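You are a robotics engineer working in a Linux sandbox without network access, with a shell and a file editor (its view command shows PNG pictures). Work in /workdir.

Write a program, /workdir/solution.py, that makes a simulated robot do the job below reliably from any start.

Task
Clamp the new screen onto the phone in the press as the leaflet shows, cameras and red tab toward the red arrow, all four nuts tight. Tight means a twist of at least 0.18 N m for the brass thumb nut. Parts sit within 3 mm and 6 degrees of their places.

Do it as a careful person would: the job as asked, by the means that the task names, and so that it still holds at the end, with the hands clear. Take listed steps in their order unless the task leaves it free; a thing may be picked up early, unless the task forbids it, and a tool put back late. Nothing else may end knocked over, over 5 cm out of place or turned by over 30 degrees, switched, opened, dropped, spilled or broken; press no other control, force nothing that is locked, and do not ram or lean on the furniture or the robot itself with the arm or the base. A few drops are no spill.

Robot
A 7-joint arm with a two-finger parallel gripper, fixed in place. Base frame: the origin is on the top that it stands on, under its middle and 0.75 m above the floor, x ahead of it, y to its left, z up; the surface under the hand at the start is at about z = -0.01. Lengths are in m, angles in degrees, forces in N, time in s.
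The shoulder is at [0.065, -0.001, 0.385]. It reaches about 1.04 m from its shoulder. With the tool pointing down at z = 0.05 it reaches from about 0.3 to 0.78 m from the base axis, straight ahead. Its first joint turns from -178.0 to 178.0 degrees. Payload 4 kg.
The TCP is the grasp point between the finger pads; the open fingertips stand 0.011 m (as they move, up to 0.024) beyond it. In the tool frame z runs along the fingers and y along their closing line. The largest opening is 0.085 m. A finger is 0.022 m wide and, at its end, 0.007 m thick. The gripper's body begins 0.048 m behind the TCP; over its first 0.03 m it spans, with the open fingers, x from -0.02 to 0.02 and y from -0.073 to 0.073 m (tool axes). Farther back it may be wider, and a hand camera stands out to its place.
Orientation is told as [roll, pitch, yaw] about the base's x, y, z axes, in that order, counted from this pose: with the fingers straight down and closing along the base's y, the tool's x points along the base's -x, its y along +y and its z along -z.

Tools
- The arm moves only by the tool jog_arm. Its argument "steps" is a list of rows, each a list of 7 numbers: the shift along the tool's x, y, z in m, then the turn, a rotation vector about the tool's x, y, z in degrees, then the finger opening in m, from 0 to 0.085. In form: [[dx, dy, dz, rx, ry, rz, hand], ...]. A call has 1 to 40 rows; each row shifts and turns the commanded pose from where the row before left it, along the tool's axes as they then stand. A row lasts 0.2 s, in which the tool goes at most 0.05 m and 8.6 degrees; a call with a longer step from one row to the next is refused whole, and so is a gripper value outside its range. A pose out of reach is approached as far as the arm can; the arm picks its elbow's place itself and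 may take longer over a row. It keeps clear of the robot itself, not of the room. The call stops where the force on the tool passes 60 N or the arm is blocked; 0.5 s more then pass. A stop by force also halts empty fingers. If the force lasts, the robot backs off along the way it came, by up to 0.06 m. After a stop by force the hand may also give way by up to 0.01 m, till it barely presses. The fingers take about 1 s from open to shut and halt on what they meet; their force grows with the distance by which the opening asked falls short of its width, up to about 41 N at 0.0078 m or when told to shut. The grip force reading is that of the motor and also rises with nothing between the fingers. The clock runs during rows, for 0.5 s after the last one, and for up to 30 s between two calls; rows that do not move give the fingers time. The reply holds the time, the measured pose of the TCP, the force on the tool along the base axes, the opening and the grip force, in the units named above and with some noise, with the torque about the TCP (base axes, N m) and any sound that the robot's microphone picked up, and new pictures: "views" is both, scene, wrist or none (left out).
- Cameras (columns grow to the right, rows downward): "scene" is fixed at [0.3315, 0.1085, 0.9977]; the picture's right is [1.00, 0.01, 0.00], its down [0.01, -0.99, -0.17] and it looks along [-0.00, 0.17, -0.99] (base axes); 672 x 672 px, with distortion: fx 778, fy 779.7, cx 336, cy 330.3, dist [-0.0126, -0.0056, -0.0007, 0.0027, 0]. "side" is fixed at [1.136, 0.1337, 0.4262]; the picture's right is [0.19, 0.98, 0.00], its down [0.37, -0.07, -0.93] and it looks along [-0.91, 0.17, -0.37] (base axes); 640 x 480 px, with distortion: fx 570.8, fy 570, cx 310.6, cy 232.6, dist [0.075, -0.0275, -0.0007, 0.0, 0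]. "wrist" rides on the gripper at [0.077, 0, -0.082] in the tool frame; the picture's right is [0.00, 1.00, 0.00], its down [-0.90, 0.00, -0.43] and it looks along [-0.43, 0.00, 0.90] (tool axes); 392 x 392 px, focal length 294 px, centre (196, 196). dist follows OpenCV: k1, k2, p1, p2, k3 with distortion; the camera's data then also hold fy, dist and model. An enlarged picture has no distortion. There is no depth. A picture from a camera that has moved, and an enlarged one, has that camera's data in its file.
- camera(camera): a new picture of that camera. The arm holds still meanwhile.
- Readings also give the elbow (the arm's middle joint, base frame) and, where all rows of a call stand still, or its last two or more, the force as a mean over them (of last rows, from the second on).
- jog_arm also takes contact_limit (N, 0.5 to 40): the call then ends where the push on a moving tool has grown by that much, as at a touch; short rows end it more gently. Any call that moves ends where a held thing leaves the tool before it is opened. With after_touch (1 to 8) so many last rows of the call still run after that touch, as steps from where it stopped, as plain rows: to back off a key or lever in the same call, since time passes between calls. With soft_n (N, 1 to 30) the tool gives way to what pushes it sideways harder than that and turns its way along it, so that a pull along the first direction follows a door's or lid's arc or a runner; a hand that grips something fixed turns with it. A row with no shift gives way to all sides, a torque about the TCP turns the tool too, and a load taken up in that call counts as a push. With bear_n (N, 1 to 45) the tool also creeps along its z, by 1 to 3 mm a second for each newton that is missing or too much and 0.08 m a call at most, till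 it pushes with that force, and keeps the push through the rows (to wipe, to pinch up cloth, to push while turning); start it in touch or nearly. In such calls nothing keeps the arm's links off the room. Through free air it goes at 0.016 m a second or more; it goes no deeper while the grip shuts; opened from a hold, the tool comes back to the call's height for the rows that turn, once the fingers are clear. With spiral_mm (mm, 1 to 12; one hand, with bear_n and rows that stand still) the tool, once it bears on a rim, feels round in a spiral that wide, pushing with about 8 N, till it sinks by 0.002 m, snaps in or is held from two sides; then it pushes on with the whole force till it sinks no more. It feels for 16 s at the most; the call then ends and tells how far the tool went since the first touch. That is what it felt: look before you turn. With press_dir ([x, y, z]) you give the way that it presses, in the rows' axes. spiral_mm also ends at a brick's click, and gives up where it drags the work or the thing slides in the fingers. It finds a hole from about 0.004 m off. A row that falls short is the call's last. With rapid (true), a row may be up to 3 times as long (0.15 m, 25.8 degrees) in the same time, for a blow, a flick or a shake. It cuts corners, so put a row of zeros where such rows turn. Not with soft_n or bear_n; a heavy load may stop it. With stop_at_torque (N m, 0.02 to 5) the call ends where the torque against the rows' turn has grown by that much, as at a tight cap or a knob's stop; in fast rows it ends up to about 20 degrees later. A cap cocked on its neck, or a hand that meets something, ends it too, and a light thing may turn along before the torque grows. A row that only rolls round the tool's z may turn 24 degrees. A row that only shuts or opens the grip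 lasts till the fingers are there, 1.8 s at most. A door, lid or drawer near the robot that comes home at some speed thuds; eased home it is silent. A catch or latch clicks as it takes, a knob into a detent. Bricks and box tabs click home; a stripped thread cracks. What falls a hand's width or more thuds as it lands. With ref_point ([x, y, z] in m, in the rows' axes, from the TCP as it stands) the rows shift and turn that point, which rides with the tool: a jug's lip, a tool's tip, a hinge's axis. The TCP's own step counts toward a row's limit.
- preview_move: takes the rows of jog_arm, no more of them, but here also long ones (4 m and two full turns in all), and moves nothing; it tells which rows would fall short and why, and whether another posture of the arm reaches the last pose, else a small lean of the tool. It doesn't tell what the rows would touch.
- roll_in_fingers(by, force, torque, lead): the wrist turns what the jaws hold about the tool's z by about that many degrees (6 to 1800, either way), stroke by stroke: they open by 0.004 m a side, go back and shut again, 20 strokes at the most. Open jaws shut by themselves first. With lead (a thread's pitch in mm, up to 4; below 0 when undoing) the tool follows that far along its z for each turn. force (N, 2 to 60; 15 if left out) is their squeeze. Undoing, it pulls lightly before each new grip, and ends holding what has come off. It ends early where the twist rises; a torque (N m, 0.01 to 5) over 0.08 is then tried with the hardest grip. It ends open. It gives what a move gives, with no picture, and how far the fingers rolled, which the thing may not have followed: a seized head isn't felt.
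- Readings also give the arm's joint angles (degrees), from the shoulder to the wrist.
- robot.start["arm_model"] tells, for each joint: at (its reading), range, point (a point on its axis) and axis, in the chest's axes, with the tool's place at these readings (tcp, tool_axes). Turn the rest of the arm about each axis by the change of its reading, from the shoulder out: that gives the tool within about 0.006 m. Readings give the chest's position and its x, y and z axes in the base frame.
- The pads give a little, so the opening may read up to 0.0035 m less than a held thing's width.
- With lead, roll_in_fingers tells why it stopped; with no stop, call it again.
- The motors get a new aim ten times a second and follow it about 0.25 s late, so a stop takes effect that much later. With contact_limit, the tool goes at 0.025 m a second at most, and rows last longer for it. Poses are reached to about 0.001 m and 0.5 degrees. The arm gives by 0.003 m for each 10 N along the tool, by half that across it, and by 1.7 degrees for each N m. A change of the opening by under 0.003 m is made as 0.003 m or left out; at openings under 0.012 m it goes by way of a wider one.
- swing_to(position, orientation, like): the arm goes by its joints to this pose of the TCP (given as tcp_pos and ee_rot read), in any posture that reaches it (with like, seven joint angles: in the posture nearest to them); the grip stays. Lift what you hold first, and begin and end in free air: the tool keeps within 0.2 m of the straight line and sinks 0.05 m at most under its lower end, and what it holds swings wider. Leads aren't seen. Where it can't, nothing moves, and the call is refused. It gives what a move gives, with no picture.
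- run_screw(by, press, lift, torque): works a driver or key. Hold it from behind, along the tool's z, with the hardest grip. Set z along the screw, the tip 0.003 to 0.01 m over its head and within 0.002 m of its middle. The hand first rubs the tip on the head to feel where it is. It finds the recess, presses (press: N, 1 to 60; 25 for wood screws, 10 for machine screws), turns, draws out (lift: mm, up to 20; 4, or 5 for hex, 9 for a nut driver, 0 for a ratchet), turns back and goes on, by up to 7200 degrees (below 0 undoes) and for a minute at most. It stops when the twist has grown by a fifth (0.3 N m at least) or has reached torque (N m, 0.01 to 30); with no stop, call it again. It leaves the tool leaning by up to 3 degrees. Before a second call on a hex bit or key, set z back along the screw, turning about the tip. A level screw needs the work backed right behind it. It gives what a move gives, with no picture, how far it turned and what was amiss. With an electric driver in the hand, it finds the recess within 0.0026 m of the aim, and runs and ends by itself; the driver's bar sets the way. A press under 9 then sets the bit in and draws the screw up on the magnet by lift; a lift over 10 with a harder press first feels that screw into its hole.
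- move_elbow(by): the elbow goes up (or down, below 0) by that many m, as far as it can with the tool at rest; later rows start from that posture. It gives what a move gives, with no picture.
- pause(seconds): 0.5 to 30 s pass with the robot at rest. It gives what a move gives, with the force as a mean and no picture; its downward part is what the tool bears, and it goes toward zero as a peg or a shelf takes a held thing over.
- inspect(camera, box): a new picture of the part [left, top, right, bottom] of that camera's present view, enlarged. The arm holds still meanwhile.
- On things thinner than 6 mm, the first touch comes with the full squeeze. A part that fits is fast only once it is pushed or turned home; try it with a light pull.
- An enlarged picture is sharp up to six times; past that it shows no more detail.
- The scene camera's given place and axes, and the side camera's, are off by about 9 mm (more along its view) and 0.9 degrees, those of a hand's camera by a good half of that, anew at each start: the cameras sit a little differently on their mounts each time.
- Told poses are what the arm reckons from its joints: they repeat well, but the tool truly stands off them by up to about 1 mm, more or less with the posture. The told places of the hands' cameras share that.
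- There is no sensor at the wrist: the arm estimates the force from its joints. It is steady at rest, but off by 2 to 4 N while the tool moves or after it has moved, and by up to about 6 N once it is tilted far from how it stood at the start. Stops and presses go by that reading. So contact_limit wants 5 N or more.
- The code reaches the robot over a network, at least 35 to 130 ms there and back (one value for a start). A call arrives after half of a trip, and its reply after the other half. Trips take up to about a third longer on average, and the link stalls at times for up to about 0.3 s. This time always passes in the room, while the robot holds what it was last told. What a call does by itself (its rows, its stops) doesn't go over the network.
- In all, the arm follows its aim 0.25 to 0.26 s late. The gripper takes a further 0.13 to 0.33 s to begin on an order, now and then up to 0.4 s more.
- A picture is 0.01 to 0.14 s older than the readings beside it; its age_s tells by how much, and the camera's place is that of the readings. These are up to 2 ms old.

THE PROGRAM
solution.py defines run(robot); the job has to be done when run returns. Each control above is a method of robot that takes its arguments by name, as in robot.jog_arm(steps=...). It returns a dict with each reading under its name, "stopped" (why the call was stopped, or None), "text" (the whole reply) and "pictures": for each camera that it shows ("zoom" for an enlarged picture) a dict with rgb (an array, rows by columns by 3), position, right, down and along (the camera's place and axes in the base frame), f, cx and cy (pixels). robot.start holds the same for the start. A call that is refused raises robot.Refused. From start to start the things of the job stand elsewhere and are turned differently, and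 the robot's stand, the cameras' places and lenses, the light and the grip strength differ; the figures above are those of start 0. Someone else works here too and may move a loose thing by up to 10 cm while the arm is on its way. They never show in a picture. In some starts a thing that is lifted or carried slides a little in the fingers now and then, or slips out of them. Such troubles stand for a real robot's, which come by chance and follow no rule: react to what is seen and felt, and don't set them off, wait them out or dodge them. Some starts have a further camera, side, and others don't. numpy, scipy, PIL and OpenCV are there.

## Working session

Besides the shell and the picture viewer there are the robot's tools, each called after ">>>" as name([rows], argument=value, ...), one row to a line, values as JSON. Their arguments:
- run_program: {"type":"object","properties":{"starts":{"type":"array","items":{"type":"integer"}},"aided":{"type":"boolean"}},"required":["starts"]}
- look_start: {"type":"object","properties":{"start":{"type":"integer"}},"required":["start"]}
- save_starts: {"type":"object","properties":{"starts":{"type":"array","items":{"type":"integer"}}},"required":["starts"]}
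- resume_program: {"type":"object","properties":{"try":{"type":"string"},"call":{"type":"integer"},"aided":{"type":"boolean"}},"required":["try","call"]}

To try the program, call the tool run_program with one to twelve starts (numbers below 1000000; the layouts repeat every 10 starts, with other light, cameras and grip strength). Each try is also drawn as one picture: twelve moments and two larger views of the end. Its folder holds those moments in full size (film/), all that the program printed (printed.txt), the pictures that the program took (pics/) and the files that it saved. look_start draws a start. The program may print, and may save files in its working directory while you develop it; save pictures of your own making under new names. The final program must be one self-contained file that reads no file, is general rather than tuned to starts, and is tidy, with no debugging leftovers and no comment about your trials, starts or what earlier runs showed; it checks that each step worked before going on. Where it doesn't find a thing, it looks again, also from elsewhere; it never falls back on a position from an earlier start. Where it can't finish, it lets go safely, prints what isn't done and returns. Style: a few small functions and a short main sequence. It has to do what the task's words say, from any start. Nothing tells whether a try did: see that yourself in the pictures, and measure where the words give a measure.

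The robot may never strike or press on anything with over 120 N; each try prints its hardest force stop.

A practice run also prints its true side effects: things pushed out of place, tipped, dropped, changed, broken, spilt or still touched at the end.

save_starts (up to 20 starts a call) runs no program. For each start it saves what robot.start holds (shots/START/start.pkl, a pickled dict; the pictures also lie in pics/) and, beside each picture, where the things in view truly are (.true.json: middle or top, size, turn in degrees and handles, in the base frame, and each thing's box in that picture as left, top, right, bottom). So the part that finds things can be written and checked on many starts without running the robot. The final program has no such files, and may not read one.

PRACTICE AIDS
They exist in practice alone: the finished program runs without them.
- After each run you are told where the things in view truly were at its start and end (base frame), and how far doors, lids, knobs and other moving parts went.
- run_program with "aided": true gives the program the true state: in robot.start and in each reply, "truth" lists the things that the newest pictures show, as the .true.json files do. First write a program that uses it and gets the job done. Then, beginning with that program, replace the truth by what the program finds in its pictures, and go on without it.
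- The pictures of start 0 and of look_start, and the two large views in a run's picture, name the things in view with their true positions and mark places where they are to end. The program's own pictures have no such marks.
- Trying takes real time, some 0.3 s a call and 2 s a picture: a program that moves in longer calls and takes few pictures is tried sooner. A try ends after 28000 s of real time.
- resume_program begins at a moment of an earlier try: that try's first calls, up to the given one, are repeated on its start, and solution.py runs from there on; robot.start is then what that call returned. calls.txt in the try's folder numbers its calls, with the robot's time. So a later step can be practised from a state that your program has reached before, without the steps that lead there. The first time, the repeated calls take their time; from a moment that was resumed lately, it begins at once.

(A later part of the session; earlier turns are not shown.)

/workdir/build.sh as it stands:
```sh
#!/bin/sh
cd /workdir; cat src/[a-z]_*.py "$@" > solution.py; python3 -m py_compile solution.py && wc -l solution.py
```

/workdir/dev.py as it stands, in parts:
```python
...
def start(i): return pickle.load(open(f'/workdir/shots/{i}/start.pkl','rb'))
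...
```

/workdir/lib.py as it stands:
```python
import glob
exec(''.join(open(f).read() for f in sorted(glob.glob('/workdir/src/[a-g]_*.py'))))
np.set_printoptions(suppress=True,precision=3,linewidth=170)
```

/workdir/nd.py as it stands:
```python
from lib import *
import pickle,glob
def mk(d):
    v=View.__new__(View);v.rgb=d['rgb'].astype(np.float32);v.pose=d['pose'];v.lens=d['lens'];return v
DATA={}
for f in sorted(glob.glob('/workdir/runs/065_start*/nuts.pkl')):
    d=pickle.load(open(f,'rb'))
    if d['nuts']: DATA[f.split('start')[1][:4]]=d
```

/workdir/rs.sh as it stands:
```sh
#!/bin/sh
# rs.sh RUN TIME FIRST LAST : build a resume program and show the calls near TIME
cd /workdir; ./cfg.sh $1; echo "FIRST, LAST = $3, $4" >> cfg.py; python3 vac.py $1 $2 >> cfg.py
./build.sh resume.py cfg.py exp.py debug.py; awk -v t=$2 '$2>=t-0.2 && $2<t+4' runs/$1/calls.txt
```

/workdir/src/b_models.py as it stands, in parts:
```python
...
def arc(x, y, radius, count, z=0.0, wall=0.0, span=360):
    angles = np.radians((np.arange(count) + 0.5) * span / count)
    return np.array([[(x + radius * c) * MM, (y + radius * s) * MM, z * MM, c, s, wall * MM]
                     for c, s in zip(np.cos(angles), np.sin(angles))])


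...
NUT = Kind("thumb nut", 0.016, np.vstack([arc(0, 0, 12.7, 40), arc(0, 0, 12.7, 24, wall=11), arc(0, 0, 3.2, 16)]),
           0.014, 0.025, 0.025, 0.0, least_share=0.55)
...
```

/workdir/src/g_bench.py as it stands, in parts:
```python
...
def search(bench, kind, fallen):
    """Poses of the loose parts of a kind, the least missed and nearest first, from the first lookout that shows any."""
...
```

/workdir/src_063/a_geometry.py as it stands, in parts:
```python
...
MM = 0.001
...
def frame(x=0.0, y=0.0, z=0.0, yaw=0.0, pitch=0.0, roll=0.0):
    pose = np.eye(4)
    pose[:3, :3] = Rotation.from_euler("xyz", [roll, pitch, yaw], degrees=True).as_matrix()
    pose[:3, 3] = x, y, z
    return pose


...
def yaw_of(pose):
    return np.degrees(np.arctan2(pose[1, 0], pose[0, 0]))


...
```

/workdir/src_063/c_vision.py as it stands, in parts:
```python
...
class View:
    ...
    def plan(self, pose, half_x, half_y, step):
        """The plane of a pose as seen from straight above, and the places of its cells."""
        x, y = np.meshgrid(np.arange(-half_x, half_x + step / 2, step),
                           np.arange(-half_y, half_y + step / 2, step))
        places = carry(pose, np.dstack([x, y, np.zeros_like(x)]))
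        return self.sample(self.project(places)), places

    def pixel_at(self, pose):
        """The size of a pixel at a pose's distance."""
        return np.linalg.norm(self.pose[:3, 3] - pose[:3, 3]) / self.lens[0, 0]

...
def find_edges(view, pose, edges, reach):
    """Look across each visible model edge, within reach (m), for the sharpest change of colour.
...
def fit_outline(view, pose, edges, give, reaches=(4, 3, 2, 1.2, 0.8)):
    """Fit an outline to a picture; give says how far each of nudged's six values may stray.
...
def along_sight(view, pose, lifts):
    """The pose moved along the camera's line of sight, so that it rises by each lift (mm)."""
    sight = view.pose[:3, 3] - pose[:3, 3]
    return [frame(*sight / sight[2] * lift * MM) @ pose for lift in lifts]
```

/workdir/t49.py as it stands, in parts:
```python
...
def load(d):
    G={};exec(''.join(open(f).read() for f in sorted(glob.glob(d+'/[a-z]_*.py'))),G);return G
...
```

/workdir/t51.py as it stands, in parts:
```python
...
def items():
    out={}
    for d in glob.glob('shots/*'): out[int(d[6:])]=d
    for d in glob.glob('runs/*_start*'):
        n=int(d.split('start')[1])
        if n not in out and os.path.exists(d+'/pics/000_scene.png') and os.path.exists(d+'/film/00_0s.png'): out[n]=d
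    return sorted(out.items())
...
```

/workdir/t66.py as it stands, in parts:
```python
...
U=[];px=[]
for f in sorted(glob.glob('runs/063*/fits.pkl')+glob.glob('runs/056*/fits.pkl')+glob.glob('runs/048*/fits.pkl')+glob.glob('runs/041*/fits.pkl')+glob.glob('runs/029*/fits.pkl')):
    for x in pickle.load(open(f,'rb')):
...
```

```bash
cd /workdir && cat src/c_vision.py src/f_press.py; cat debug.py resume.py exp.py cfg.sh vac.py; cat inject5.py
```

```text
# ---------------------------------------------------------------- pictures

class View:
    """A picture with its camera's pose, corrected by the error of the camera's mount."""

    def __init__(self, picture, mount=np.eye(4)):
        self.told = np.eye(4)
        self.told[:3] = np.column_stack([picture[k] for k in ("right", "down", "along", "position")])
        self.pose = self.told @ mount
        self.lens = np.array([[picture["f"], 0, picture["cx"]],
                              [0, picture.get("fy", picture["f"]), picture["cy"]], [0, 0, 1.0]])
        self.rgb = np.asarray(picture["rgb"], np.float32)
        if picture.get("dist") is not None:
            self.rgb = cv2.undistort(self.rgb, self.lens, np.asarray(picture["dist"], float))

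    def project(self, points):
        rays = carry(inv(self.pose), points) @ self.lens.T
        return rays[..., :2] / np.maximum(rays[..., 2:], 1e-6)

    def sample(self, pixels):
        """Colours at a 2-D array of pixels; NaN outside the picture."""
        return cv2.remap(self.rgb, pixels.astype(np.float32), None, cv2.INTER_LINEAR,
                         borderValue=(np.nan,) * 3)

    def plan(self, pose, half_x, half_y, step):
        """The plane of a pose as seen from straight above, and the places of its cells."""
        x, y = np.meshgrid(np.arange(-half_x, half_x + step / 2, step),
                           np.arange(-half_y, half_y + step / 2, step))
        places = carry(pose, np.dstack([x, y, np.zeros_like(x)]))
        return self.sample(self.project(places)), places

    def pixel_at(self, pose):
        """The size of a pixel at a pose's distance."""
        return np.linalg.norm(self.pose[:3, 3] - pose[:3, 3]) / self.lens[0, 0]

    def apart(self, a, b):
        """Distance between two poses across the line of sight."""
        return np.linalg.norm(self.project(a[:3, 3]) - self.project(b[:3, 3])) * self.pixel_at(a)


def is_red(rgb):
    red, green, blue = np.moveaxis(rgb, -1, 0)
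    return (red > 1.5 * np.maximum(green, blue) + 10) & (blue + 5 > 0.6 * green)


def oblongs(mask, plane, step):
    """Pose, length and width of each well-filled oblong patch in a square plan of a plane."""
    for contour in cv2.findContours(np.uint8(mask), cv2.RETR_EXTERNAL, cv2.CHAIN_APPROX_SIMPLE)[0]:
        middle, sides, angle = cv2.minAreaRect(contour)
        if cv2.contourArea(contour) > 0.75 * sides[0] * sides[1]:
            x, y = (np.array(middle) - (len(mask) - 1) / 2) * step
            yaw = wrap(2 * angle + 180 * (sides[0] < sides[1])) / 2
            yield plane @ frame(x, y, 0, yaw), max(sides) * step, min(sides) * step


def shows_arrow(view, press):
    """Whether a patch much redder than the blue plate lies where the press's arrow belongs."""
    red, green, blue = np.moveaxis(view.plan(press @ frame(x=-0.077), 0.012, 0.014, MM)[0], 2, 0)
    redness = np.nan_to_num((red + blue - 2 * green) / (red + blue + 2 * green + 20))
    return np.percentile(redness, 92) > max(0, np.median(redness)) + 0.08


def spot_press(view, height):
    """Rough pose of the press: a blue plate of the right size with a red arrow at one end."""
    plane, camera = frame(*view.pose[:2, 3], height), view.pose[:3, 3]
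    rgb = view.plan(plane, 0.75, 0.75, 2 * MM)[0]
    blueness = (rgb[..., 2] - rgb[..., 0]) / (rgb[..., 2] + rgb[..., 0] + 10)
    best, best_error = None, 0.3
    for threshold in (0.03, 0.08, 0.15, 0.22):
        blue = cv2.morphologyEx(np.uint8(blueness > threshold), cv2.MORPH_OPEN, np.ones((2, 2)))
        for patch, length, width in oblongs(blue, plane, 2 * MM):
            if not 0.14 < length < 0.22:
                continue
            scale = length / 0.180
            error = abs(scale - 1) + 2 * abs(width / scale / 0.128 - 1)
            for end in (0, 180):
                pose = frame(*camera + (patch[:3, 3] - camera) / scale, yaw_of(patch) + end)
                if error < best_error and shows_arrow(view, pose):
                    best, best_error = pose, error
    return best


def find_edges(view, pose, edges, reach):
    """Look across each visible model edge, within reach (m), for the sharpest change of colour.

    Returns the model points, the picture's normals there, the pixels found and their contrast.
    """
    facing = np.sum((carry(inv(pose), view.pose[:3, 3])[:2] - edges[:, :2]) * edges[:, 3:5], axis=1) > 0
    model = edges[:, :3] - np.outer(np.where(facing, edges[:, 5], 0), [0, 0, 1])
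    clear = np.isfinite(model[:, 2])
    model, outward = model[clear], edges[clear, 3:5] @ pose[:3, :2].T
    points = carry(pose, model)
    pixels = view.project(points)
    along = view.project(points + MM * np.cross(pose[:3, 2], outward)) - pixels
    normals = along[:, ::-1] * [1, -1] / np.linalg.norm(along, axis=1, keepdims=True)
    span = max(3.0, reach / view.pixel_at(pose))
    offsets = np.arange(-span - 1, span + 1.25, 0.5)
    across = pixels[:, None] + offsets[:, None] * normals[:, None]
    profile = np.mean([view.sample(across + k * along[:, None]) for k in (-0.6, 0, 0.6)], axis=0)
    contrast = np.linalg.norm(profile[:, 3:] - profile[:, :-3], axis=2)
    offsets = (offsets[3:] + offsets[:-3]) / 2
    use = np.isfinite(contrast).all(axis=1)
    contrast = contrast[use]
    peak = 1 + np.argmax((contrast * np.exp(-(offsets / span) ** 2))[:, 1:-1], axis=1)
    before, top, after = (contrast[np.arange(len(peak)), peak + k] for k in (-1, 0, 1))
    offset = offsets[peak] + 0.5 * np.clip((after - before) / (4 * top - 2 * before - 2 * after + 1e-6), -1, 1)
    return model[use], normals[use], pixels[use] + offset[:, None] * normals[use], top


def nudged(pose, change):
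    """A pose shifted (mm) and turned (degrees: yaw, pitch, roll) in its own frame."""
    return pose @ frame(*np.multiply(change[:3], MM), *change[3:])


def fit_outline(view, pose, edges, give, reaches=(4, 3, 2, 1.2, 0.8)):
    """Fit an outline to a picture; give says how far each of nudged's six values may stray.

    Returns the pose and the share of the visible outline that lies on an edge in the picture.
    """
    change, share, pixel = np.zeros(6), 0.0, view.pixel_at(pose) / MM
    for reach in reaches:
        points, normals, found, contrast = find_edges(view, nudged(pose, change), edges, reach * MM)
        if len(points) < len(edges) / 4:
            return pose, 0.0
        weight = np.minimum(contrast / 20, 1)

        def misses(change):
            seen = view.project(carry(nudged(pose, change), points))
            return np.sum((seen - found) * normals, axis=1) * pixel

        def residuals(change):
            off = misses(change) / (reach / 3)
            return np.r_[weight * off / (1 + off ** 2) ** 0.4, change / give]

        change = least_squares(residuals, change, max_nfev=20).x
        share = np.mean((np.abs(misses(change)) < max(0.45, 0.6 * pixel)) & (contrast > 8))
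    return nudged(pose, change), share


def best_fit(view, guesses, edges, give):
    """The best of the fits from several guesses, the likeliest first: a later one has to be clearly better."""
    best, best_share = guesses[0], 0.0
    for guess in guesses:
        pose, share = fit_outline(view, guess, edges, give)
        if share > best_share + 0.02:
            best, best_share = pose, share
        if best_share > 0.95:
            break
    return best, best_share


def along_sight(view, pose, lifts):
    """The pose moved along the camera's line of sight, so that it rises by each lift (mm)."""
    sight = view.pose[:3, 3] - pose[:3, 3]
    return [frame(*sight / sight[2] * lift * MM) @ pose for lift in lifts]


# ---------------------------------------------------------------- finding the press

FAR_STATIONS = [(0, 0), (-80, 0), (0, -0.075), (100, 0), (0, 0.06), (45, -0.04), (-45, 0.04), (20, 0)]  # turn, shift
NEAR_TURNS = [90, -80, 0, 45, -45, 20]


def viewpoint(target, heading, height):
    """The tool pose from which the camera looks steeply down on a target; it leans back for a far one."""
    lean = -12 if np.hypot(*target[:2, 3]) > 0.62 else 0
    return frame(*target[:3, 3], heading, lean) @ frame(x=0.3 * height - 0.055, z=height) @ DOWNWARD


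def survey(arm):
    """Pictures from both cameras: at first as the arm stands, then as it turns, drawn in clear of the walls."""
    yield from (View(arm.robot.start["pictures"][camera]) for camera in ("scene", "wrist"))
    first = bearing(arm.pose)
    for turn in (0, 25, 50, 75, 40, 5, -25, -50):
        heading = np.clip(first - np.copysign(1, first) * turn, -90, 90)
        arm.travel(frame(x=0.06, yaw=heading) @ frame(x=0.33, z=0.38, pitch=-25) @ DOWNWARD, 0.32)
        yield View(arm.robot.camera(camera="scene")["pictures"]["scene"])
        yield arm.view()


def search_press(arm):
    for view in survey(arm):
        press = spot_press(view, 0.01)
        if press is not None:
            return press
    raise Trouble("the press was not found")


def sight_press(arm, press, stations, count):
    """Picture the press from so many stations; returns each camera's told pose and the press as it saw it."""
    sightings = []
    for station in stations:
        arm.move(station, rest=2)
        view = arm.close_view(press, 0.115, 0.09) if sightings else arm.view()
        spotted = spot_press(view, press[2, 3])
        guesses = [press] + ([] if spotted is None else along_sight(view, spotted, range(0, 25, 5)))
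        pose, share = best_fit(view, guesses, PRESS_EDGES, [5, 5, 10, 3, 1, 1])
        if share > 0.8:
            press = press if sightings else levelled(pose)
            sightings.append((view.told, inv(view.pose) @ pose))
        if len(sightings) == count:
            return sightings
    raise Trouble("the press could not be measured")


def solve_mount(sightings, press):
    """The camera mount's error and the press's pose, at its given height, that agree with all sightings."""
    def rays(pose):
        points = carry(pose, PRESS_EDGES[::4, :3])
        return points[:, :2] / points[:, 2:]

    def unpack(values):
        return nudged(np.eye(4), values[:6]), nudged(press, [*values[6:8], 0, values[8], 0, 0])

    def misses(values):
        mount, pose = unpack(values)
        return np.ravel([rays(inv(told @ mount) @ pose) - rays(seen) for told, seen in sightings]) / MM

    return unpack(least_squares(misses, np.zeros(9)).x)


def touch_press(arm, press):
    """Pictures from upright poses leave the height open: settle it by a light touch."""
    arm.opening = 0.058
    tool = press @ frame(z=fingertip_lead(arm.opening)) @ DOWNWARD
    arm.travel(raised(tool, 0.03), tool[2, 3] + 0.12)
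    if arm.lower(raised(tool, -0.035), step=3 * MM):
        raise Trouble("the press's bed was not where it was seen")
    press = raised(press, arm.pose[2, 3] - tool[2, 3])
    arm.rise(press[2, 3] + 0.1)
    arm.opening = 0.085
    return press


def measure_press(arm, press):
    """Measure the press, and with it how the hand camera really sits, from several sides, far and near."""
    arm.travel(viewpoint(press, yaw_of(press), 0.3), 0.32)
    far = sight_press(arm, press, [viewpoint(press @ frame(y=aside), yaw_of(press) + turn, 0.19)
                                   for turn, aside in FAR_STATIONS], 5)
    press = touch_press(arm, solve_mount(far, levelled(np.matmul(*far[0])))[1])
    arm.mount, press = solve_mount(far, press)
    near = sight_press(arm, press, [press @ frame(z=0.1, yaw=turn) @ DOWNWARD for turn in NEAR_TURNS], 3)
    arm.mount, press = solve_mount(far + near, press)
    return press


# ================= DEV LOGGING =================
def _install():
    import pickle, functools
    np.set_printoptions(suppress=True, precision=1, linewidth=200)
    G = globals(); LOG = open('log.txt', 'w'); S = dict(arm=None, n=0, data=[]); G['_S'] = S
    def log(*a):
        t = S['arm'].reading['clock'] if S['arm'] else 0
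        print(f'{t:6.1f}', *a, file=LOG, flush=True)
    G['_log'] = log
    def P(p): return f"({p[0,3]*1e3:.1f},{p[1,3]*1e3:.1f},{p[2,3]*1e3:.1f} y{yaw_of(p):.2f} t{tilt_of(p):.2f})" if p is not None else None
    def D(p): a, b = offset_of(p); return f"{a*1e3} {b}"
    def wrapf(owner, name, after):
        f = getattr(owner, name) if owner else G[name]
        @functools.wraps(f)
        def g(*a, **k):
            try: r = f(*a, **k)
            except Trouble as e:
                log('!!', name, e); raise
            after(r, *a, **k); return r
        if owner: setattr(owner, name, g)
        else: G[name] = g
    wrapf(Arm, '__init__', lambda r, s, robot: S.update(arm=s))
    def mv(r, s, goal, step, rest=0, **o):
        log('   mv', 'L' if o else ' ', P(goal), r, D(inv(goal) @ s.pose), np.int32(s.reading['joint angles']), np.array(s.reading['wrist_force']), s.reading['width'], s.reading['stopped'] or '')
    wrapf(Arm, 'attempt', mv)
    wrapf(Arm, 'grip', lambda r, s, o: log('   grip', o, s.reading['width'], s.reading['gripper_force']))
    wrapf(Arm, 'reaches', lambda r, s, *g: r or log('   no reach', P(g[-1]), round(s.wrist_angle(g[-1]))))
    def bf(r, view, guesses, edges, give):
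        pose = guesses[0]
        S['n'] += 1
        if r[1] > 0.7 or len(guesses) > 1: log('  fit', S['n'], P(r[0]), 'd', D(inv(pose) @ r[0]), f'share {r[1]:.2f}')
        if r[1] > 0.7 or len(guesses) > 1: S['data'].append(dict(n=S['n'], rgb=np.uint8(view.rgb.clip(0, 255)), pose=view.pose, told=view.told, lens=view.lens, guess=pose, fit=r[0], edges=edges, give=give, tool=S['arm'].pose))
    wrapf(None, 'best_fit', bf)
    wrapf(None, 'solve_mount', lambda r, s, p: log('MOUNT', D(r[0]), P(r[1]), [offset_of(inv(r[1]) @ t @ r[0] @ q)[0] * 1e3 for t, q in s]))
    wrapf(None, 'measure_press', lambda r, a, p: log('PRESS', P(r), D(a.mount)))
    wrapf(None, 'search', lambda r, b, k, fallen: log('FOUND', k.name, *map(P, r)))
    wrapf(None, 'pick_up', lambda r, b, k, *a: log('PICKED', k.name, P(b.arm.pose @ r), 'hold', D(r @ DOWNWARD)))
    wrapf(None, 'insert', lambda r, b, k, h, p: log('INSERTED', k.name))
    wrapf(None, 'measure_hold', lambda r, a, k, h, **o: log('  HOLD', D(r @ DOWNWARD), 'at', P(a.pose @ r)))
    wrapf(None, 'lay_flat', lambda r, b, p: log('!! LAID FLAT', P(p)))
    wrapf(None, 'tip_nut', lambda r, b, p: log('!! TIPPED', P(p)))
    wrapf(None, 'tipping_poses', lambda r, b, p: log('  tipping at', *map(P, r)))
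    wrapf(None, 'brass_spots', lambda r, v, c, rad: log('  brass', *map(P, r)))
    wrapf(None, 'match_tumbled_nut', lambda r, v, g: log('  match', P(g), P(r)))
    wrapf(None, 'shows_boss', lambda r, v, g, s: r and log('  upturned', P(g)))
    wrapf(None, 'red_strips', lambda r, v, c, rad: log('  strips', *map(P, r)))
    wrapf(None, 'make_room', lambda r, b, *a: log('!! ROOM'))
    wrapf(None, 'go_aside', lambda r, *a, **k: log('!! ASIDE'))
    wrapf(Arm, 'straighten', lambda r, s: abs(s.reading['joint angles'][4]) > 90 and log('!! FLIPPED', s.reading['joint angles']))
    wrapf(None, 'carry_in', lambda r, *a: None)
    wrapf(None, 'is_seated', lambda r, k, q, p: log('INPLACE' if r else '!! NOT IN PLACE', k.name, q is not None and D(inv(p) @ q)))
    wrapf(None, 'turn_nut', lambda r, b, n, by, squeeze: log('TURNED', D(inv(b.press) @ n)[:20], round(by), r))
    tk = Arm.take
    def take(s, r):
        tk(s, r)
        if 'fingers rolled' in r: log('  roll', P(s.pose), r['fingers rolled'], r.get('strokes'), r['width'], r['stopped'])
    Arm.take = take
    real = G['run']
    def run(robot):
        try: real(robot)
        finally:
            log('END'); pickle.dump(S['data'], open('fits.pkl', 'wb'))
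    G['run'] = run
_install()


def resumed(robot, press, mount=(0,)*6, opening=None):
    r = robot.camera(camera='wrist')
    class R:
        start = {**robot.start, 'pictures': r['pictures']}
        Refused = robot.Refused
        def __getattr__(s, k): return getattr(robot, k)
    arm = Arm(R())
    m = np.eye(4); m[:3, 3] = np.array(mount[:3]) * MM; m[:3, :3] = Rotation.from_rotvec(mount[3:], degrees=True).as_matrix()
    arm.mount = m
    arm.opening = arm.reading['width'] if opening is None else opening
    return arm, Bench(arm, frame(*np.array(press[:3]) * MM, press[3]))


def run(robot):
    arm, bench = resumed(robot, PRESS_, MOUNT_)
    press = bench.press
    plan, h = [], 0
    for kind in (CUSHION, PHONE, SCREEN, PAD, PLATE):
        h += kind.thickness
        plan.append((kind, press @ frame(z=h)))
    plan += [(BAR, press @ frame(x=x, z=h + .01, yaw=90)) for x in (STUD_X, -STUD_X)]
    plan += [(NUT, press @ frame(x, s * STUD_Y, THREAD_START + NUT.thickness)) for s in (1, -1) for x in (s * STUD_X, -s * STUD_X)]
    bench.fitted = plan[:FIRST]
    bench.vacated = globals().get("VACATED", {})
    if globals().get("SLIPPED"):
        arm.opening = 0.01; arm.rise(bench.clear); bench.latest = arm.pose
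        try: right_bar(bench)
        except Trouble: put_down(bench, BAR)
    for kind, place in plan[FIRST:LAST]:
        fit(bench, kind, place)
    print('done')
#!/bin/sh
python3 - "$1" <<'E2'
import re,sys
log=open(f'/workdir/runs/{sys.argv[1]}/log.txt').read()
m=re.search(r'PRESS \((.*?),(.*?),(.*?) y(.*?) t.*\) \[(.*)\] \[(.*)\]',log)
open('/workdir/cfg.py','w').write(f"\nPRESS_={tuple(map(float,m.groups()[:4]))}\nMOUNT_={tuple(map(float,(m[5]+' '+m[6]).split()))}\n")
E2
import re,sys
def vac(run,tmax):
    K={'black cushion':'CUSHION','phone':'PHONE','orange pad':'PAD','pressure plate':'PLATE'};V={}
    for m in re.finditer(r'([\d.]+) PICKED (.*?) \((.*?),(.*?),(.*?) y(.*?) ',open(f'runs/{run}/log.txt').read()):
        if m[2] in K and float(m[1])<tmax: V.setdefault(K[m[2]],f'frame({float(m[3])/1e3:.4f},{float(m[4])/1e3:.4f},{float(m[5])/1e3:.4f},{m[6]})')
    return 'VACATED={'+', '.join(f'{k}: {v}' for k,v in V.items())+'}'
print(vac(sys.argv[1],float(sys.argv[2])))


# ================= DEV: tumble nuts, gather pictures =================
def _nuts(arm):
    t = arm.robot.camera(camera='scene')['truth']
    t = t['things'] if isinstance(t, dict) else t
    return [x for x in t if 'nut' in x['name']]

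def assemble(arm, to_do):
    import random, pickle
    press = measure_press(arm, search_press(arm)); bench = Bench(arm, press)
    height = 0.0
    for kind in (CUSHION, PHONE, SCREEN, PAD, PLATE):
        height += kind.thickness
        fit(bench, kind, press @ frame(z=height))
    height += BAR.thickness
    for x in (STUD_X, -STUD_X):
        fit(bench, BAR, press @ frame(x=x, z=height, yaw=90))
    R = random.Random(int(arm.mount[0, 3] * 1e7))
    park = viewpoint(press @ frame(x=0.22), yaw_of(press), 0.29)
    for i in range(9):
        bench.travel(park)
        nuts = _nuts(arm)
        up = [x for x in nuts if x['tilt'] < 5 and x['centre'][2] < press[2, 3] and (inv(press) @ frame(*x['centre']))[1, 3] < 0.17]
        if not up: break
        part = raised(frame(*R.choice(up)['centre'], yaw_of(press)), 0.008)
        try: hold = take(bench, NUT, part)
        except Trouble:
            put_down(bench, NUT); continue
        z = R.uniform(0.01, 0.08)
        top = raised(arm.aim, z)
        d = inv(press) @ part
        if i % 2 == 0:
            arm.move(top, step=0.02)
            goal = frame(*(press[:3, 0] * (0.05 if d[0, 3] < 0 else -0.05) + press[:3, 1] * -np.sign(d[1, 3]) * R.uniform(0, .02))) @ top
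            rows = arm.rows([goal], R.uniform(0.008, 0.025)); k = R.randint(0, 1)
        else:
            rows = arm.rows([raised(arm.aim, 0.09)], 0.02); k = R.randint(0, 3)
        arm.jog([r[:6] + [0.030 if j >= k else 0] for j, r in enumerate(rows)])
        arm.aim, arm.opening = arm.pose, 0.04
        arm.rise(0.2)
    bench.travel(park)
    nuts = _nuts(arm)
    _log('LANDED', [(np.round(carry(inv(press), x['centre']) * 1e3).astype(int).tolist(), x['tilt']) for x in nuts])
    arm.take(arm.robot.pause(seconds=0.5)); _log('MARK')
    data = dict(press=press, nuts=nuts, wide=[], zoom=[], hover=[])
    pack = lambda v: dict(rgb=np.uint8(v.rgb.clip(0, 255)), pose=v.pose, lens=v.lens)
    for view, spot, _ in itertools.islice(look_around(bench, False), 8):
        data['wide'].append(dict(pack(view), spot=spot))
        for k, x in enumerate(nuts):
            p = frame(*x['centre'], yaw_of(press))
            if apart(p, spot) < 0.13 and len(data['zoom']) < 10:
                data['zoom'].append(dict(pack(arm.close_view(p, 0.0325, 0.0325)), k=k))
    arm.opening = 0.0355
    for k, x in enumerate(nuts):
        for turn in (0, -90):
            p = frame(*x['centre'], yaw_of(press) + turn)
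            tool = p @ frame(z=0.05) @ DOWNWARD
            if (inv(press) @ p)[1, 3] < 0.17 and arm.reaches(tool) and clears_leaflet(bench, tool):
                bench.travel(tool)
                data['hover'].append(dict(pack(arm.close_view(p, 0.0325, 0.0325)), k=k))
    pickle.dump(data, open('nuts.pkl', 'wb'))
    raise Trouble('short run')
```

```bash
cd /workdir && time python3 t66.py
```

```text
(array([  0, 646, 266,   0,   0,   0,   0,   0,  12, 320]), array([0. , 0.1, 0.2, 0.3, 0.4, 0.5, 0.6, 0.8, 1. , 1.2, 2. ]))
upright [(0, 794), (1, 48), (2, 23), (3, 8), (4, 5), (5, 9), (6, 1), (7, 6), (8, 1), (12, 1)]
upright [(0, 861), (1, 20), (2, 5), (3, 2), (4, 1), (5, 2), (7, 4), (9, 1)]
upright [(0, 886), (1, 4), (5, 2), (7, 4)]
upturned [(8, 4), (9, 1), (10, 7), (11, 15), (12, 24), (13, 33), (14, 14), (15, 10), (16, 15), (17, 20), (18, 19), (19, 17), (20, 18), (21, 16), (22, 15), (23, 13), (24, 5)]
upturned [(6, 1), (7, 4), (8, 5), (9, 1), (10, 11), (11, 18), (12, 26), (13, 35), (14, 20), (15, 13), (16, 18), (17, 18), (18, 16), (19, 16), (20, 18), (21, 13), (22, 8), (23, 3), (24, 2)]
upturned [(5, 4), (6, 4), (7, 1), (8, 11), (9, 11), (10, 9), (11, 24), (12, 31), (13, 41), (14, 18), (15, 16), (16, 24), (17, 12), (18, 13), (19, 11), (20, 7), (21, 7), (22, 1), (24, 1)]
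real	0m28.330s
user	0m26.362s
sys	0m1.503s
```

```bash
cd /workdir && cat > t67.py <<'E'
from nd import *
import glob,collections
from PIL import Image
def cnt(v,p):
    col=np.nanmedian(v.plan(p,.0085,.0085,MM)[0],axis=(0,1)).mean()
    c=find_edges(v,p,arc(0,0,8,24),2*MM)[3];return [int(np.sum(c>k*(col+20))) for k in (.1,.12,.15)]
give=[5,5,.5,.02,.02,.02]
T=[]
def tile(v,p,txt):
    im=np.uint8(np.nan_to_num(v.plan(p,.018,.018,0.18*MM)[0]).clip(0,255))[:200,:200].copy()
    cv2.putText(im,txt,(2,12),0,.4,(255,0,0),1);return im
for f in sorted(glob.glob('runs/063*/fits.pkl')+glob.glob('runs/056*/fits.pkl')+glob.glob('runs/048*/fits.pkl')+glob.glob('runs/041*/fits.pkl')+glob.glob('runs/029*/fits.pkl')):
    for x in pickle.load(open(f,'rb')):
        if len(x['edges'])==len(NUT.edges) and np.allclose(x['edges'],NUT.edges) and x['give'][1]==5:
            v=mk(x)
            if v.pixel_at(x['fit'])/MM<0.55:
                p,s=fit_outline(v,x['fit'],NUT.edges,give)
                if s>0.55:
                    c=cnt(v,p)
                    if c[0]>=6 or c[2]>=3: T.append(tile(v,p,f"{f[5:18]} {c}"));print(f,x['n'],c,s,p[:3,3])
n=0
for s,d in DATA.items():
    for z in d['zoom']+d['hover']:
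        q=d['nuts'][z['k']]
        if q['tilt']==180:
            v=mk(z)
            for g in along_sight(v,frame(*q['centre'][:2],d['press'][2,3],yaw_of(d['press'])),(0,)):
                p,sh=fit_outline(v,g,NUT.edges,give);c=cnt(v,p)
                if c[0]<=11 and n<9: n+=1;T.append(tile(v,p,f"UP {s} {c} {sh:.2f}"))
while len(T)%6: T.append(T[0]*0)
Image.fromarray(np.vstack([np.hstack(T[i:i+6]) for i in range(0,len(T),6)])).save('v/a.png')
E
python3 t67.py
```

```text
runs/041_start58/fits.pkl 124 [6, 0, 0] 0.9625 [ 0.359 -0.286  0.078]
runs/048_start65/fits.pkl 133 [12, 9, 0] 1.0 [ 0.481 -0.272  0.079]
runs/048_start65/fits.pkl 141 [8, 2, 1] 0.9625 [ 0.427 -0.219  0.079]
runs/056_start74/fits.pkl 80 [7, 7, 7] 0.8125 [0.391 0.191 0.004]
runs/056_start74/fits.pkl 81 [7, 7, 7] 0.8125 [0.392 0.192 0.005]
runs/063_start86/fits.pkl 123 [7, 1, 0] 0.9625 [0.41  0.457 0.005]
runs/063_start86/fits.pkl 130 [7, 4, 0] 0.975 [0.326 0.222 0.006]
runs/063_start90/fits.pkl 109 [5, 5, 5] 0.8125 [0.359 0.181 0.006]
runs/063_start90/fits.pkl 110 [5, 5, 5] 0.8125 [0.36  0.181 0.007]
runs/063_start95/fits.pkl 107 [7, 7, 7] 0.775 [ 0.364 -0.423  0.016]
runs/063_start95/fits.pkl 108 [7, 7, 7] 0.8125 [ 0.366 -0.423  0.019]
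```

View /workdir/v/a.png

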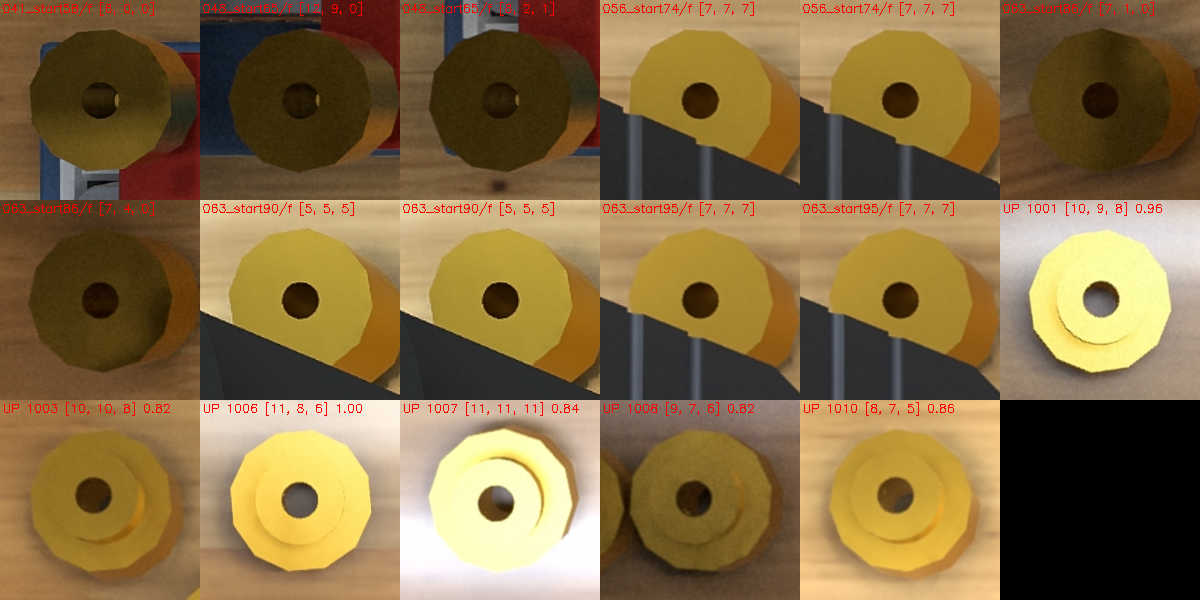

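```bash
cd /workdir && ./rs.sh 065_start1003 411 7 11; cat cfg.py; grep LANDED runs/065_start1003/log.txt
```

```text
1353 solution.py
314 411.7 s pause
315 411.9 s preview_move
316 412.9 s jog_arm
317 413.0 s camera
318 413.2 s preview_move

PRESS_=(420.8, -278.5, 15.9, -45.18)
MOUNT_=(1.9, 0.4, 6.2, -0.2, 0.5, -0.0)
FIRST, LAST = 7, 11
VACATED={CUSHION: frame(0.3008,-0.1103,0.0154,-40.30), PHONE: frame(0.2419,-0.1799,0.0172,-40.10), PAD: frame(0.4721,-0.4931,0.0174,132.30), PLATE: frame(0.5369,-0.4338,0.0207,132.40)}
 410.4 LANDED [([-89, -99, -4], 90), ([11, 119, -8], 0), ([21, -115, -8], 0), ([-7, -141, -8], 180)]
```

>>> resume_program(try="065_start1003", call=314, aided=true)

```text
start 1003: the program ran to its end; ended at 848 s after 347 calls; force stops 0; side effects: none; picture: runs/068_start1003/film.png
truly, at the start (base frame, m): black rubber cushion middle [0.301, -0.111, 0.013], turned -40.0 degrees; screenless phone middle [0.242, -0.181, 0.014], turned -40.0 degrees; new screen middle [0.185, -0.248, 0.012], turned -40.0 degrees; orange silicone pad middle [0.473, -0.494, 0.013], turned -48.0 degrees; pressure plate middle [0.538, -0.434, 0.015], turned -48.0 degrees; red clamp bar middle [0.597, -0.38, 0.015], turned -48.0 degrees; red clamp bar middle [0.637, -0.344, 0.015], turned -48.0 degrees; brass thumb nut middle [0.286, -0.311, 0.008], turned 119.0 degrees; brass thumb nut middle [0.534, -0.219, 0.008], turned -75.0 degrees; brass thumb nut middle [0.354, -0.374, 0.008], turned 108.0 degrees; brass thumb nut middle [0.267, -0.382, 0.008], turned -99.0 degrees; grey phone mat middle [0.243, -0.179, 0.005], turned -40.0 degrees
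truly, at the end (base frame, m): black rubber cushion middle [0.421, -0.279, 0.018], turned -45.0 degrees; screenless phone middle [0.421, -0.28, 0.024], turned -45.0 degrees; new screen middle [0.421, -0.279, 0.029], turned -45.0 degrees; orange silicone pad middle [0.421, -0.28, 0.034], turned -45.0 degrees; pressure plate middle [0.421, -0.28, 0.042], turned -45.0 degrees; red clamp bar middle [0.448, -0.307, 0.052], turned 45.0 degrees; red clamp bar middle [0.395, -0.252, 0.052], turned 45.0 degrees; brass thumb nut middle [0.36, -0.286, 0.07], turned -68.0 degrees; brass thumb nut middle [0.428, -0.219, 0.07], turned -68.0 degrees; brass thumb nut middle [0.481, -0.272, 0.07], turned 112.0 degrees; brass thumb nut middle [0.414, -0.34, 0.07], turned -158.0 degrees; grey press parts mat middle [0.549, -0.423, 0.005], turned -48.0 degrees; grey phone mat middle [0.243, -0.179, 0.005], turned -40.0 degrees; screen press leaflet middle [0.578, -0.066, 0.133], turned -43.0 degrees; wall charger middle [0.699, -0.569, 0.011], turned -45.0 degrees; sleeved phone middle [0.619, -0.651, 0.009], turned 45.0 degrees
done
```

```bash
cd /workdir && grep -E '!!|FOUND|PICKED|PLACE|match|tipping|no reach|upturned|brass' runs/068_start1003/log.txt; ls runs/068_start1003/film
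```

```text
 417.6   upturned (318.4,-370.3,15.3 y-45.18 t0.00)
 417.6   upturned (317.2,-370.8,13.4 y-45.18 t0.47)
 417.6 FOUND thumb nut (353.3,-373.0,16.0 y-45.18 t0.00) (514.1,-203.1,18.5 y-45.18 t0.00)
 429.5 PICKED thumb nut (354.0,-373.6,15.5 y-45.50 t0.28) hold [-0.3 -0.  10.1] [0. 0. 0.]
 439.6 INPLACE thumb nut [ 0.1 -0.1  0.1] [ 0.  0. -0.]
 442.4   upturned (317.1,-372.5,15.4 y-45.18 t0.00)
 442.4   upturned (316.5,-372.1,13.0 y-45.18 t0.50)
 446.9   upturned (318.4,-370.2,15.3 y-45.18 t0.00)
 446.9   upturned (316.6,-370.8,12.7 y-45.18 t0.57)
 446.9 FOUND thumb nut (513.6,-202.4,15.8 y-45.18 t0.00)
 459.5 PICKED thumb nut (513.6,-202.4,15.4 y-45.20 t0.00) hold [ 0.4 -0.  10.1] [0. 0. 0.]
 469.2 INPLACE thumb nut [ 0.1 -0.3 -0. ] [ 0.  0. -0.]
 471.5   upturned (316.5,-370.9,12.7 y-45.18 t0.00)
 471.5   upturned (316.6,-370.9,12.7 y-45.18 t0.59)
 476.3   upturned (317.2,-372.7,15.4 y-45.18 t0.00)
 476.3   upturned (316.9,-372.5,14.1 y-45.18 t0.71)
 486.8   upturned (311.8,-373.3,5.8 y-45.18 t0.00)
 486.8   upturned (314.2,-372.1,8.9 y-44.93 t1.03)
 493.3   upturned (317.7,-372.1,15.5 y-45.18 t0.00)
 493.3   upturned (316.7,-371.9,12.1 y-45.18 t0.42)
 493.3   upturned (322.0,-372.9,32.4 y-45.18 t0.00)
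 493.3   upturned (323.4,-373.1,28.1 y-46.12 t20.84)
 500.5   upturned (313.8,-370.1,6.8 y-45.18 t0.00)
 500.5   upturned (316.4,-370.9,10.4 y-45.18 t0.66)
 506.6   upturned (315.5,-370.9,12.7 y-45.18 t0.00)
 506.6   upturned (315.5,-371.0,12.5 y-45.18 t0.34)
 506.6   upturned (315.3,-372.2,10.3 y-45.18 t0.00)
 506.6   upturned (315.4,-371.7,11.1 y-45.24 t0.54)
 514.6   upturned (316.6,-370.9,12.6 y-45.18 t0.00)
 514.6   upturned (316.3,-371.0,12.1 y-45.18 t0.32)
 514.6   upturned (314.4,-371.7,8.6 y-45.18 t0.00)
 514.6   upturned (315.1,-371.4,9.9 y-45.18 t0.58)
 522.1   upturned (316.4,-373.2,15.5 y-45.18 t0.00)
 522.1   upturned (316.5,-373.3,15.8 y-45.18 t2.00)
 522.1   upturned (315.7,-370.5,6.1 y-45.18 t0.00)
 522.1   upturned (315.7,-370.6,5.5 y-44.94 t15.47)
 531.0   upturned (320.0,-372.8,17.2 y-45.18 t0.00)
 531.0   upturned (318.2,-371.9,14.1 y-45.18 t0.39)
 539.0 FOUND thumb nut
 542.5   brass (458.2,-271.5,18.9 y-45.18 t0.00) (400.5,-207.7,18.9 y-45.18 t0.00)
 543.8   brass (293.5,-283.8,18.9 y-45.18 t0.00) (461.8,-271.6,18.9 y-45.18 t0.00) (405.5,-206.3,18.9 y-45.18 t0.00)
 543.8   match (293.5,-283.8,18.9 y-45.18 t0.00) (288.6,-283.7,18.9 y34.82 t0.00)
 553.7 PICKED thumb nut (288.5,-283.7,18.8 y34.90 t0.00) hold [0.  0.1 7.3] [ -0.   0. -90.]
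 553.7    no reach (457.5,-507.6,26.1 y44.82 t58.00) 95
 553.7   tipping at (242.0,-179.8,28.2 y-45.18 t0.00) (246.4,-175.5,30.2 y44.82 t15.00) (227.3,-194.4,26.1 y44.82 t58.00)
 584.4 !! TIPPED (288.6,-283.7,18.9 y34.82 t0.00)
 589.6 FOUND thumb nut (233.7,-186.1,16.3 y-45.18 t0.00)
 598.9 PICKED thumb nut (233.4,-185.5,17.2 y-45.10 t0.00) hold [ 0.  -0.  10.1] [0. 0. 0.]
 609.0 INPLACE thumb nut [ 0.4 -0.  -0.1] [ 0.  0. -0.]
 614.3   upturned (317.0,-372.7,15.2 y-45.18 t0.00)
 614.3   upturned (315.0,-370.9,6.1 y-45.18 t15.57)
 618.8   upturned (318.3,-370.4,15.3 y-45.18 t0.00)
 618.8   upturned (316.6,-371.0,12.7 y-45.18 t0.49)
 627.0   upturned (315.7,-371.3,12.7 y-45.18 t0.00)
 627.0   upturned (315.7,-371.3,12.5 y-45.18 t0.33)
 627.0   upturned (315.5,-372.2,11.1 y-45.18 t0.00)
 627.0   upturned (315.5,-372.2,11.1 y-45.24 t0.26)
 634.6   upturned (317.6,-372.0,15.5 y-45.18 t0.00)
 634.6   upturned (316.6,-371.8,12.1 y-45.18 t0.16)
 634.6   upturned (321.3,-372.7,29.9 y-45.18 t0.00)
 634.6   upturned (317.5,-371.9,15.3 y-43.50 t1.41)
 642.8   upturned (318.9,-370.0,15.3 y-45.18 t0.00)
 642.8   upturned (316.6,-371.1,12.3 y-45.18 t0.24)
 642.8   upturned (311.9,-373.5,6.1 y-45.18 t0.00)
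 642.8   upturned (314.2,-372.4,9.0 y-45.00 t1.00)
 651.7   upturned (322.9,-373.0,20.0 y-45.18 t0.00)
 651.7   upturned (318.8,-371.8,14.0 y-45.18 t0.44)
 661.0   upturned (316.3,-373.1,15.2 y-45.18 t0.00)
 661.0   upturned (315.7,-370.8,6.4 y-45.18 t14.92)
 661.0   upturned (316.3,-373.1,15.0 y-45.18 t0.00)
 661.0   upturned (316.2,-372.8,13.9 y-45.30 t1.85)
 669.6   upturned (317.5,-370.7,15.2 y-45.18 t0.00)
 669.6   upturned (315.9,-371.2,12.2 y-45.22 t0.55)
 669.6   upturned (315.9,-371.3,11.9 y-45.18 t0.00)
 669.6   upturned (315.2,-371.4,10.6 y-45.18 t0.26)
 677.8   upturned (321.0,-373.6,18.7 y-45.18 t0.00)
 677.8   upturned (318.3,-372.2,14.1 y-45.18 t0.33)
 677.8 FOUND thumb nut
 684.0   brass
 685.5   brass
 688.1   brass (318.7,-374.3,18.9 y-45.18 t0.00) (354.4,-257.1,18.9 y-45.18 t0.00) (432.4,-190.9,18.9 y-45.18 t0.00) (491.6,-250.4,18.9 y-45.18 t0.00)
 688.1   match (318.7,-374.3,18.9 y-45.18 t0.00) (315.9,-371.5,18.9 y-45.18 t0.00)
 697.0 PICKED thumb nut (315.9,-371.5,18.9 y-45.10 t0.28) hold [-0.3 -0.   7.3] [0. 0. 0.]
 697.0    no reach (457.5,-507.6,26.1 y44.82 t58.00) 94
 697.0   tipping at (242.1,-179.7,28.2 y44.82 t0.00) (246.4,-175.5,30.2 y44.82 t15.00) (227.3,-194.4,26.1 y44.82 t58.00)
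 726.9 !! TIPPED (315.9,-371.5,18.9 y-45.18 t0.00)
 777.4 FOUND thumb nut
 781.2   brass
 782.5   brass (237.2,-184.6,18.9 y-45.18 t0.00)
 782.5   match (237.2,-184.6,18.9 y-45.18 t0.00) (234.1,-183.5,18.9 y44.82 t0.00)
 791.8 PICKED thumb nut (234.3,-183.7,19.9 y44.50 t0.28) hold [-0.  -0.4  7.3] [ -0.   0. -90.]
 791.8    no reach (457.5,-507.6,26.1 y44.82 t58.00) 85
 791.8   tipping at (241.6,-180.2,28.2 y-45.18 t0.00) (246.4,-175.5,30.2 y44.82 t15.00) (227.3,-194.4,26.1 y44.82 t58.00)
 822.4 !! TIPPED (234.1,-183.5,18.9 y44.82 t0.00)
 827.5 FOUND thumb nut (234.3,-185.7,16.3 y-45.18 t0.00)
 836.7 PICKED thumb nut (234.8,-186.4,19.3 y-45.40 t0.32) hold [ 0.6 -0.  10.1] [0. 0. 0.]
 847.4 INPLACE thumb nut [0.5 0.2 0.1] [0. 0. 0.]
00_411s.png
01_433s.png
02_481s.png
03_507s.png
04_534s.png
05_562s.png
06_624s.png
07_658s.png
08_693s.png
09_732s.png
10_812s.png
11_848s.png
```

View /workdir/runs/068_start1003/film.png

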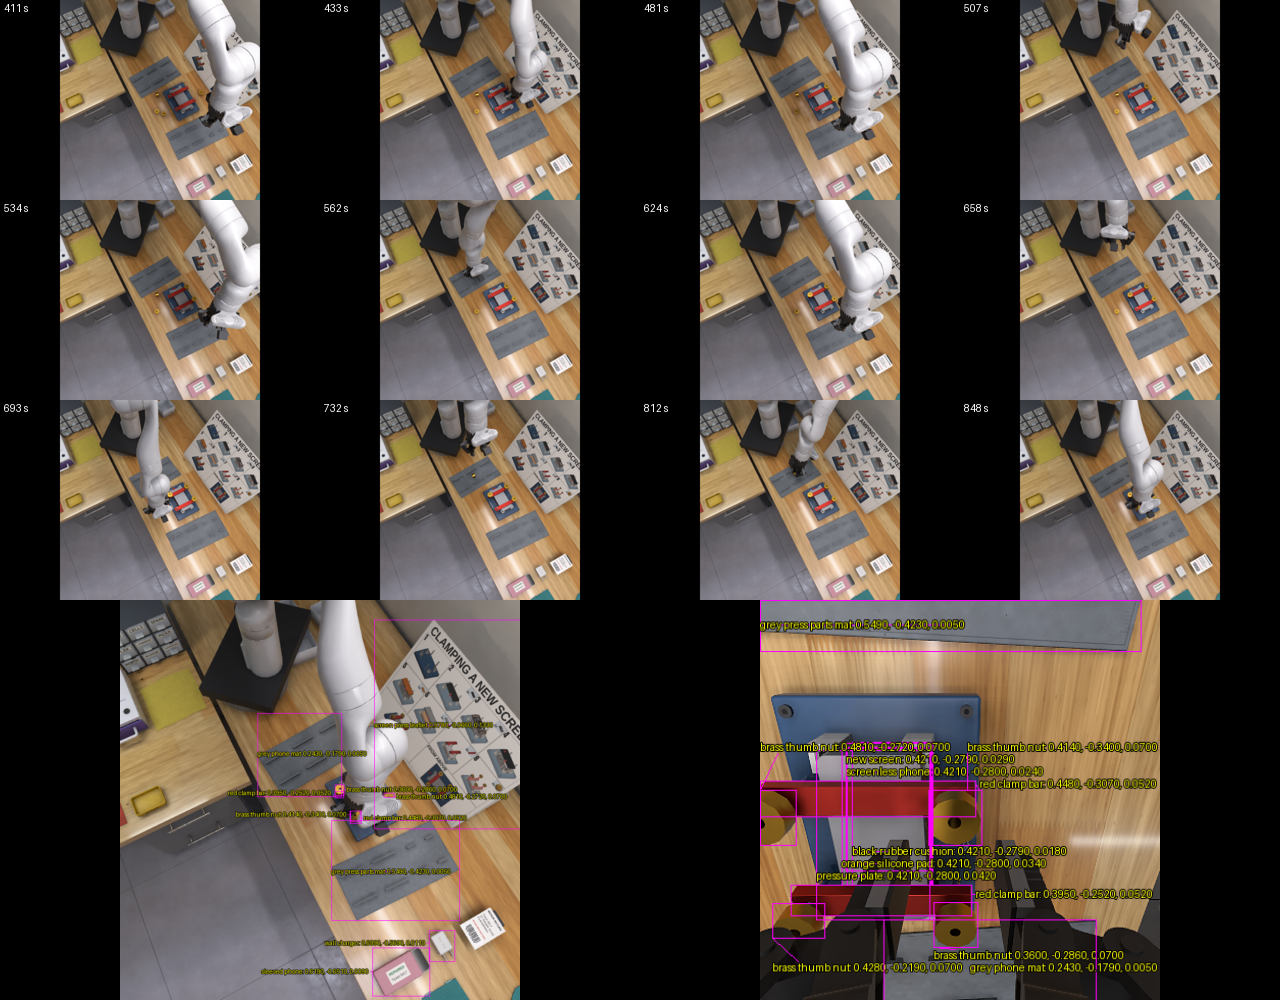

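```bash
cd /workdir && cat > rsall.py <<'E'
import re,glob,subprocess
out="\nCFG={}\n"
for f in sorted(glob.glob('runs/065_start*/log.txt')):
    log=open(f).read();run=f.split('/')[1]
    m=re.search(r'([\d.]+) MARK',log)
    if not m: continue
    t=float(m[1])
    p=re.search(r'PRESS \((.*?),(.*?),(.*?) y(.*?) t.*\) \[(.*)\] \[(.*)\]',log)
    vac=subprocess.check_output(['python3','vac.py',run,str(t)]).decode().strip().split('=',1)[1]
    out+=f"CFG[{t}]=({tuple(map(float,p.groups()[:4]))},{tuple(map(float,(p[5]+' '+p[6]).split()))},{vac})\n"
    call=[l for l in open(f'runs/{run}/calls.txt') if 'pause' in l][-1].split()[0]
    print(run,call,t,re.search('LANDED.*',log)[0])
out+='''
FIRST, LAST = 7, 11
_run0 = run
def run(robot):
    globals().update(zip(("PRESS_", "MOUNT_", "VACATED"), CFG[min(CFG, key=lambda t: abs(t - robot.start["clock"]))]))
    _run0(robot)
'''
open('cfgall.py','w').write(out)
E
python3 rsall.py; ./build.sh resume.py exp.py cfgall.py debug.py
```

```text
065_start1000 325 409.1 LANDED [([-53, 117, -7], 180), ([47, 136, -7], 0), ([-2, -132, -7], 180), ([34, -97, -7], 0)]
065_start1001 256 320.5 LANDED [([-15, -122, -4], 90), ([-48, -213, -8], 180), ([-62, 151, -1], 137), ([100, 133, -8], 180)]
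065_start1002 291 366.2 LANDED [([-155, 100, -8], 180), ([-71, -144, -8], 180), ([46, -120, -8], 180), ([-20, -130, -4], 90)]
065_start1003 314 411.7 LANDED [([-89, -99, -4], 90), ([11, 119, -8], 0), ([21, -115, -8], 0), ([-7, -141, -8], 180)]
065_start1004 311 377.0 LANDED [([13, -126, -8], 180), ([40, 124, -8], 0), ([-9, 135, -8], 180), ([-31, -169, -8], 0)]
065_start1005 319 391.4 LANDED []
065_start1006 287 358.0 LANDED [([-253, 276, -744], 90), ([90, 96, -8], 180), ([-8, -139, -4], 90), ([29, -152, -8], 180)]
065_start1007 359 427.7 LANDED [([51, -92, -8], 180), ([8, -78, -8], 180), ([42, -153, -8], 180), ([19, -185, -4], 90)]
065_start1008 254 316.3 LANDED [([-75, -102, -4], 90), ([-35, 143, -8], 180), ([-7, 142, -8], 180), ([-5, -91, -8], 180)]
065_start1009 268 337.3 LANDED [([8, 106, -3], 90), ([3, -95, -3], 90), ([21, -97, -3], 90), ([-30, -126, -7], 180)]
065_start1010 284 338.3 LANDED [([-77, 129, -4], 90), ([43, 141, -4], 90), ([22, -133, -8], 180), ([11, -83, -8], 180)]
1367 solution.py
```

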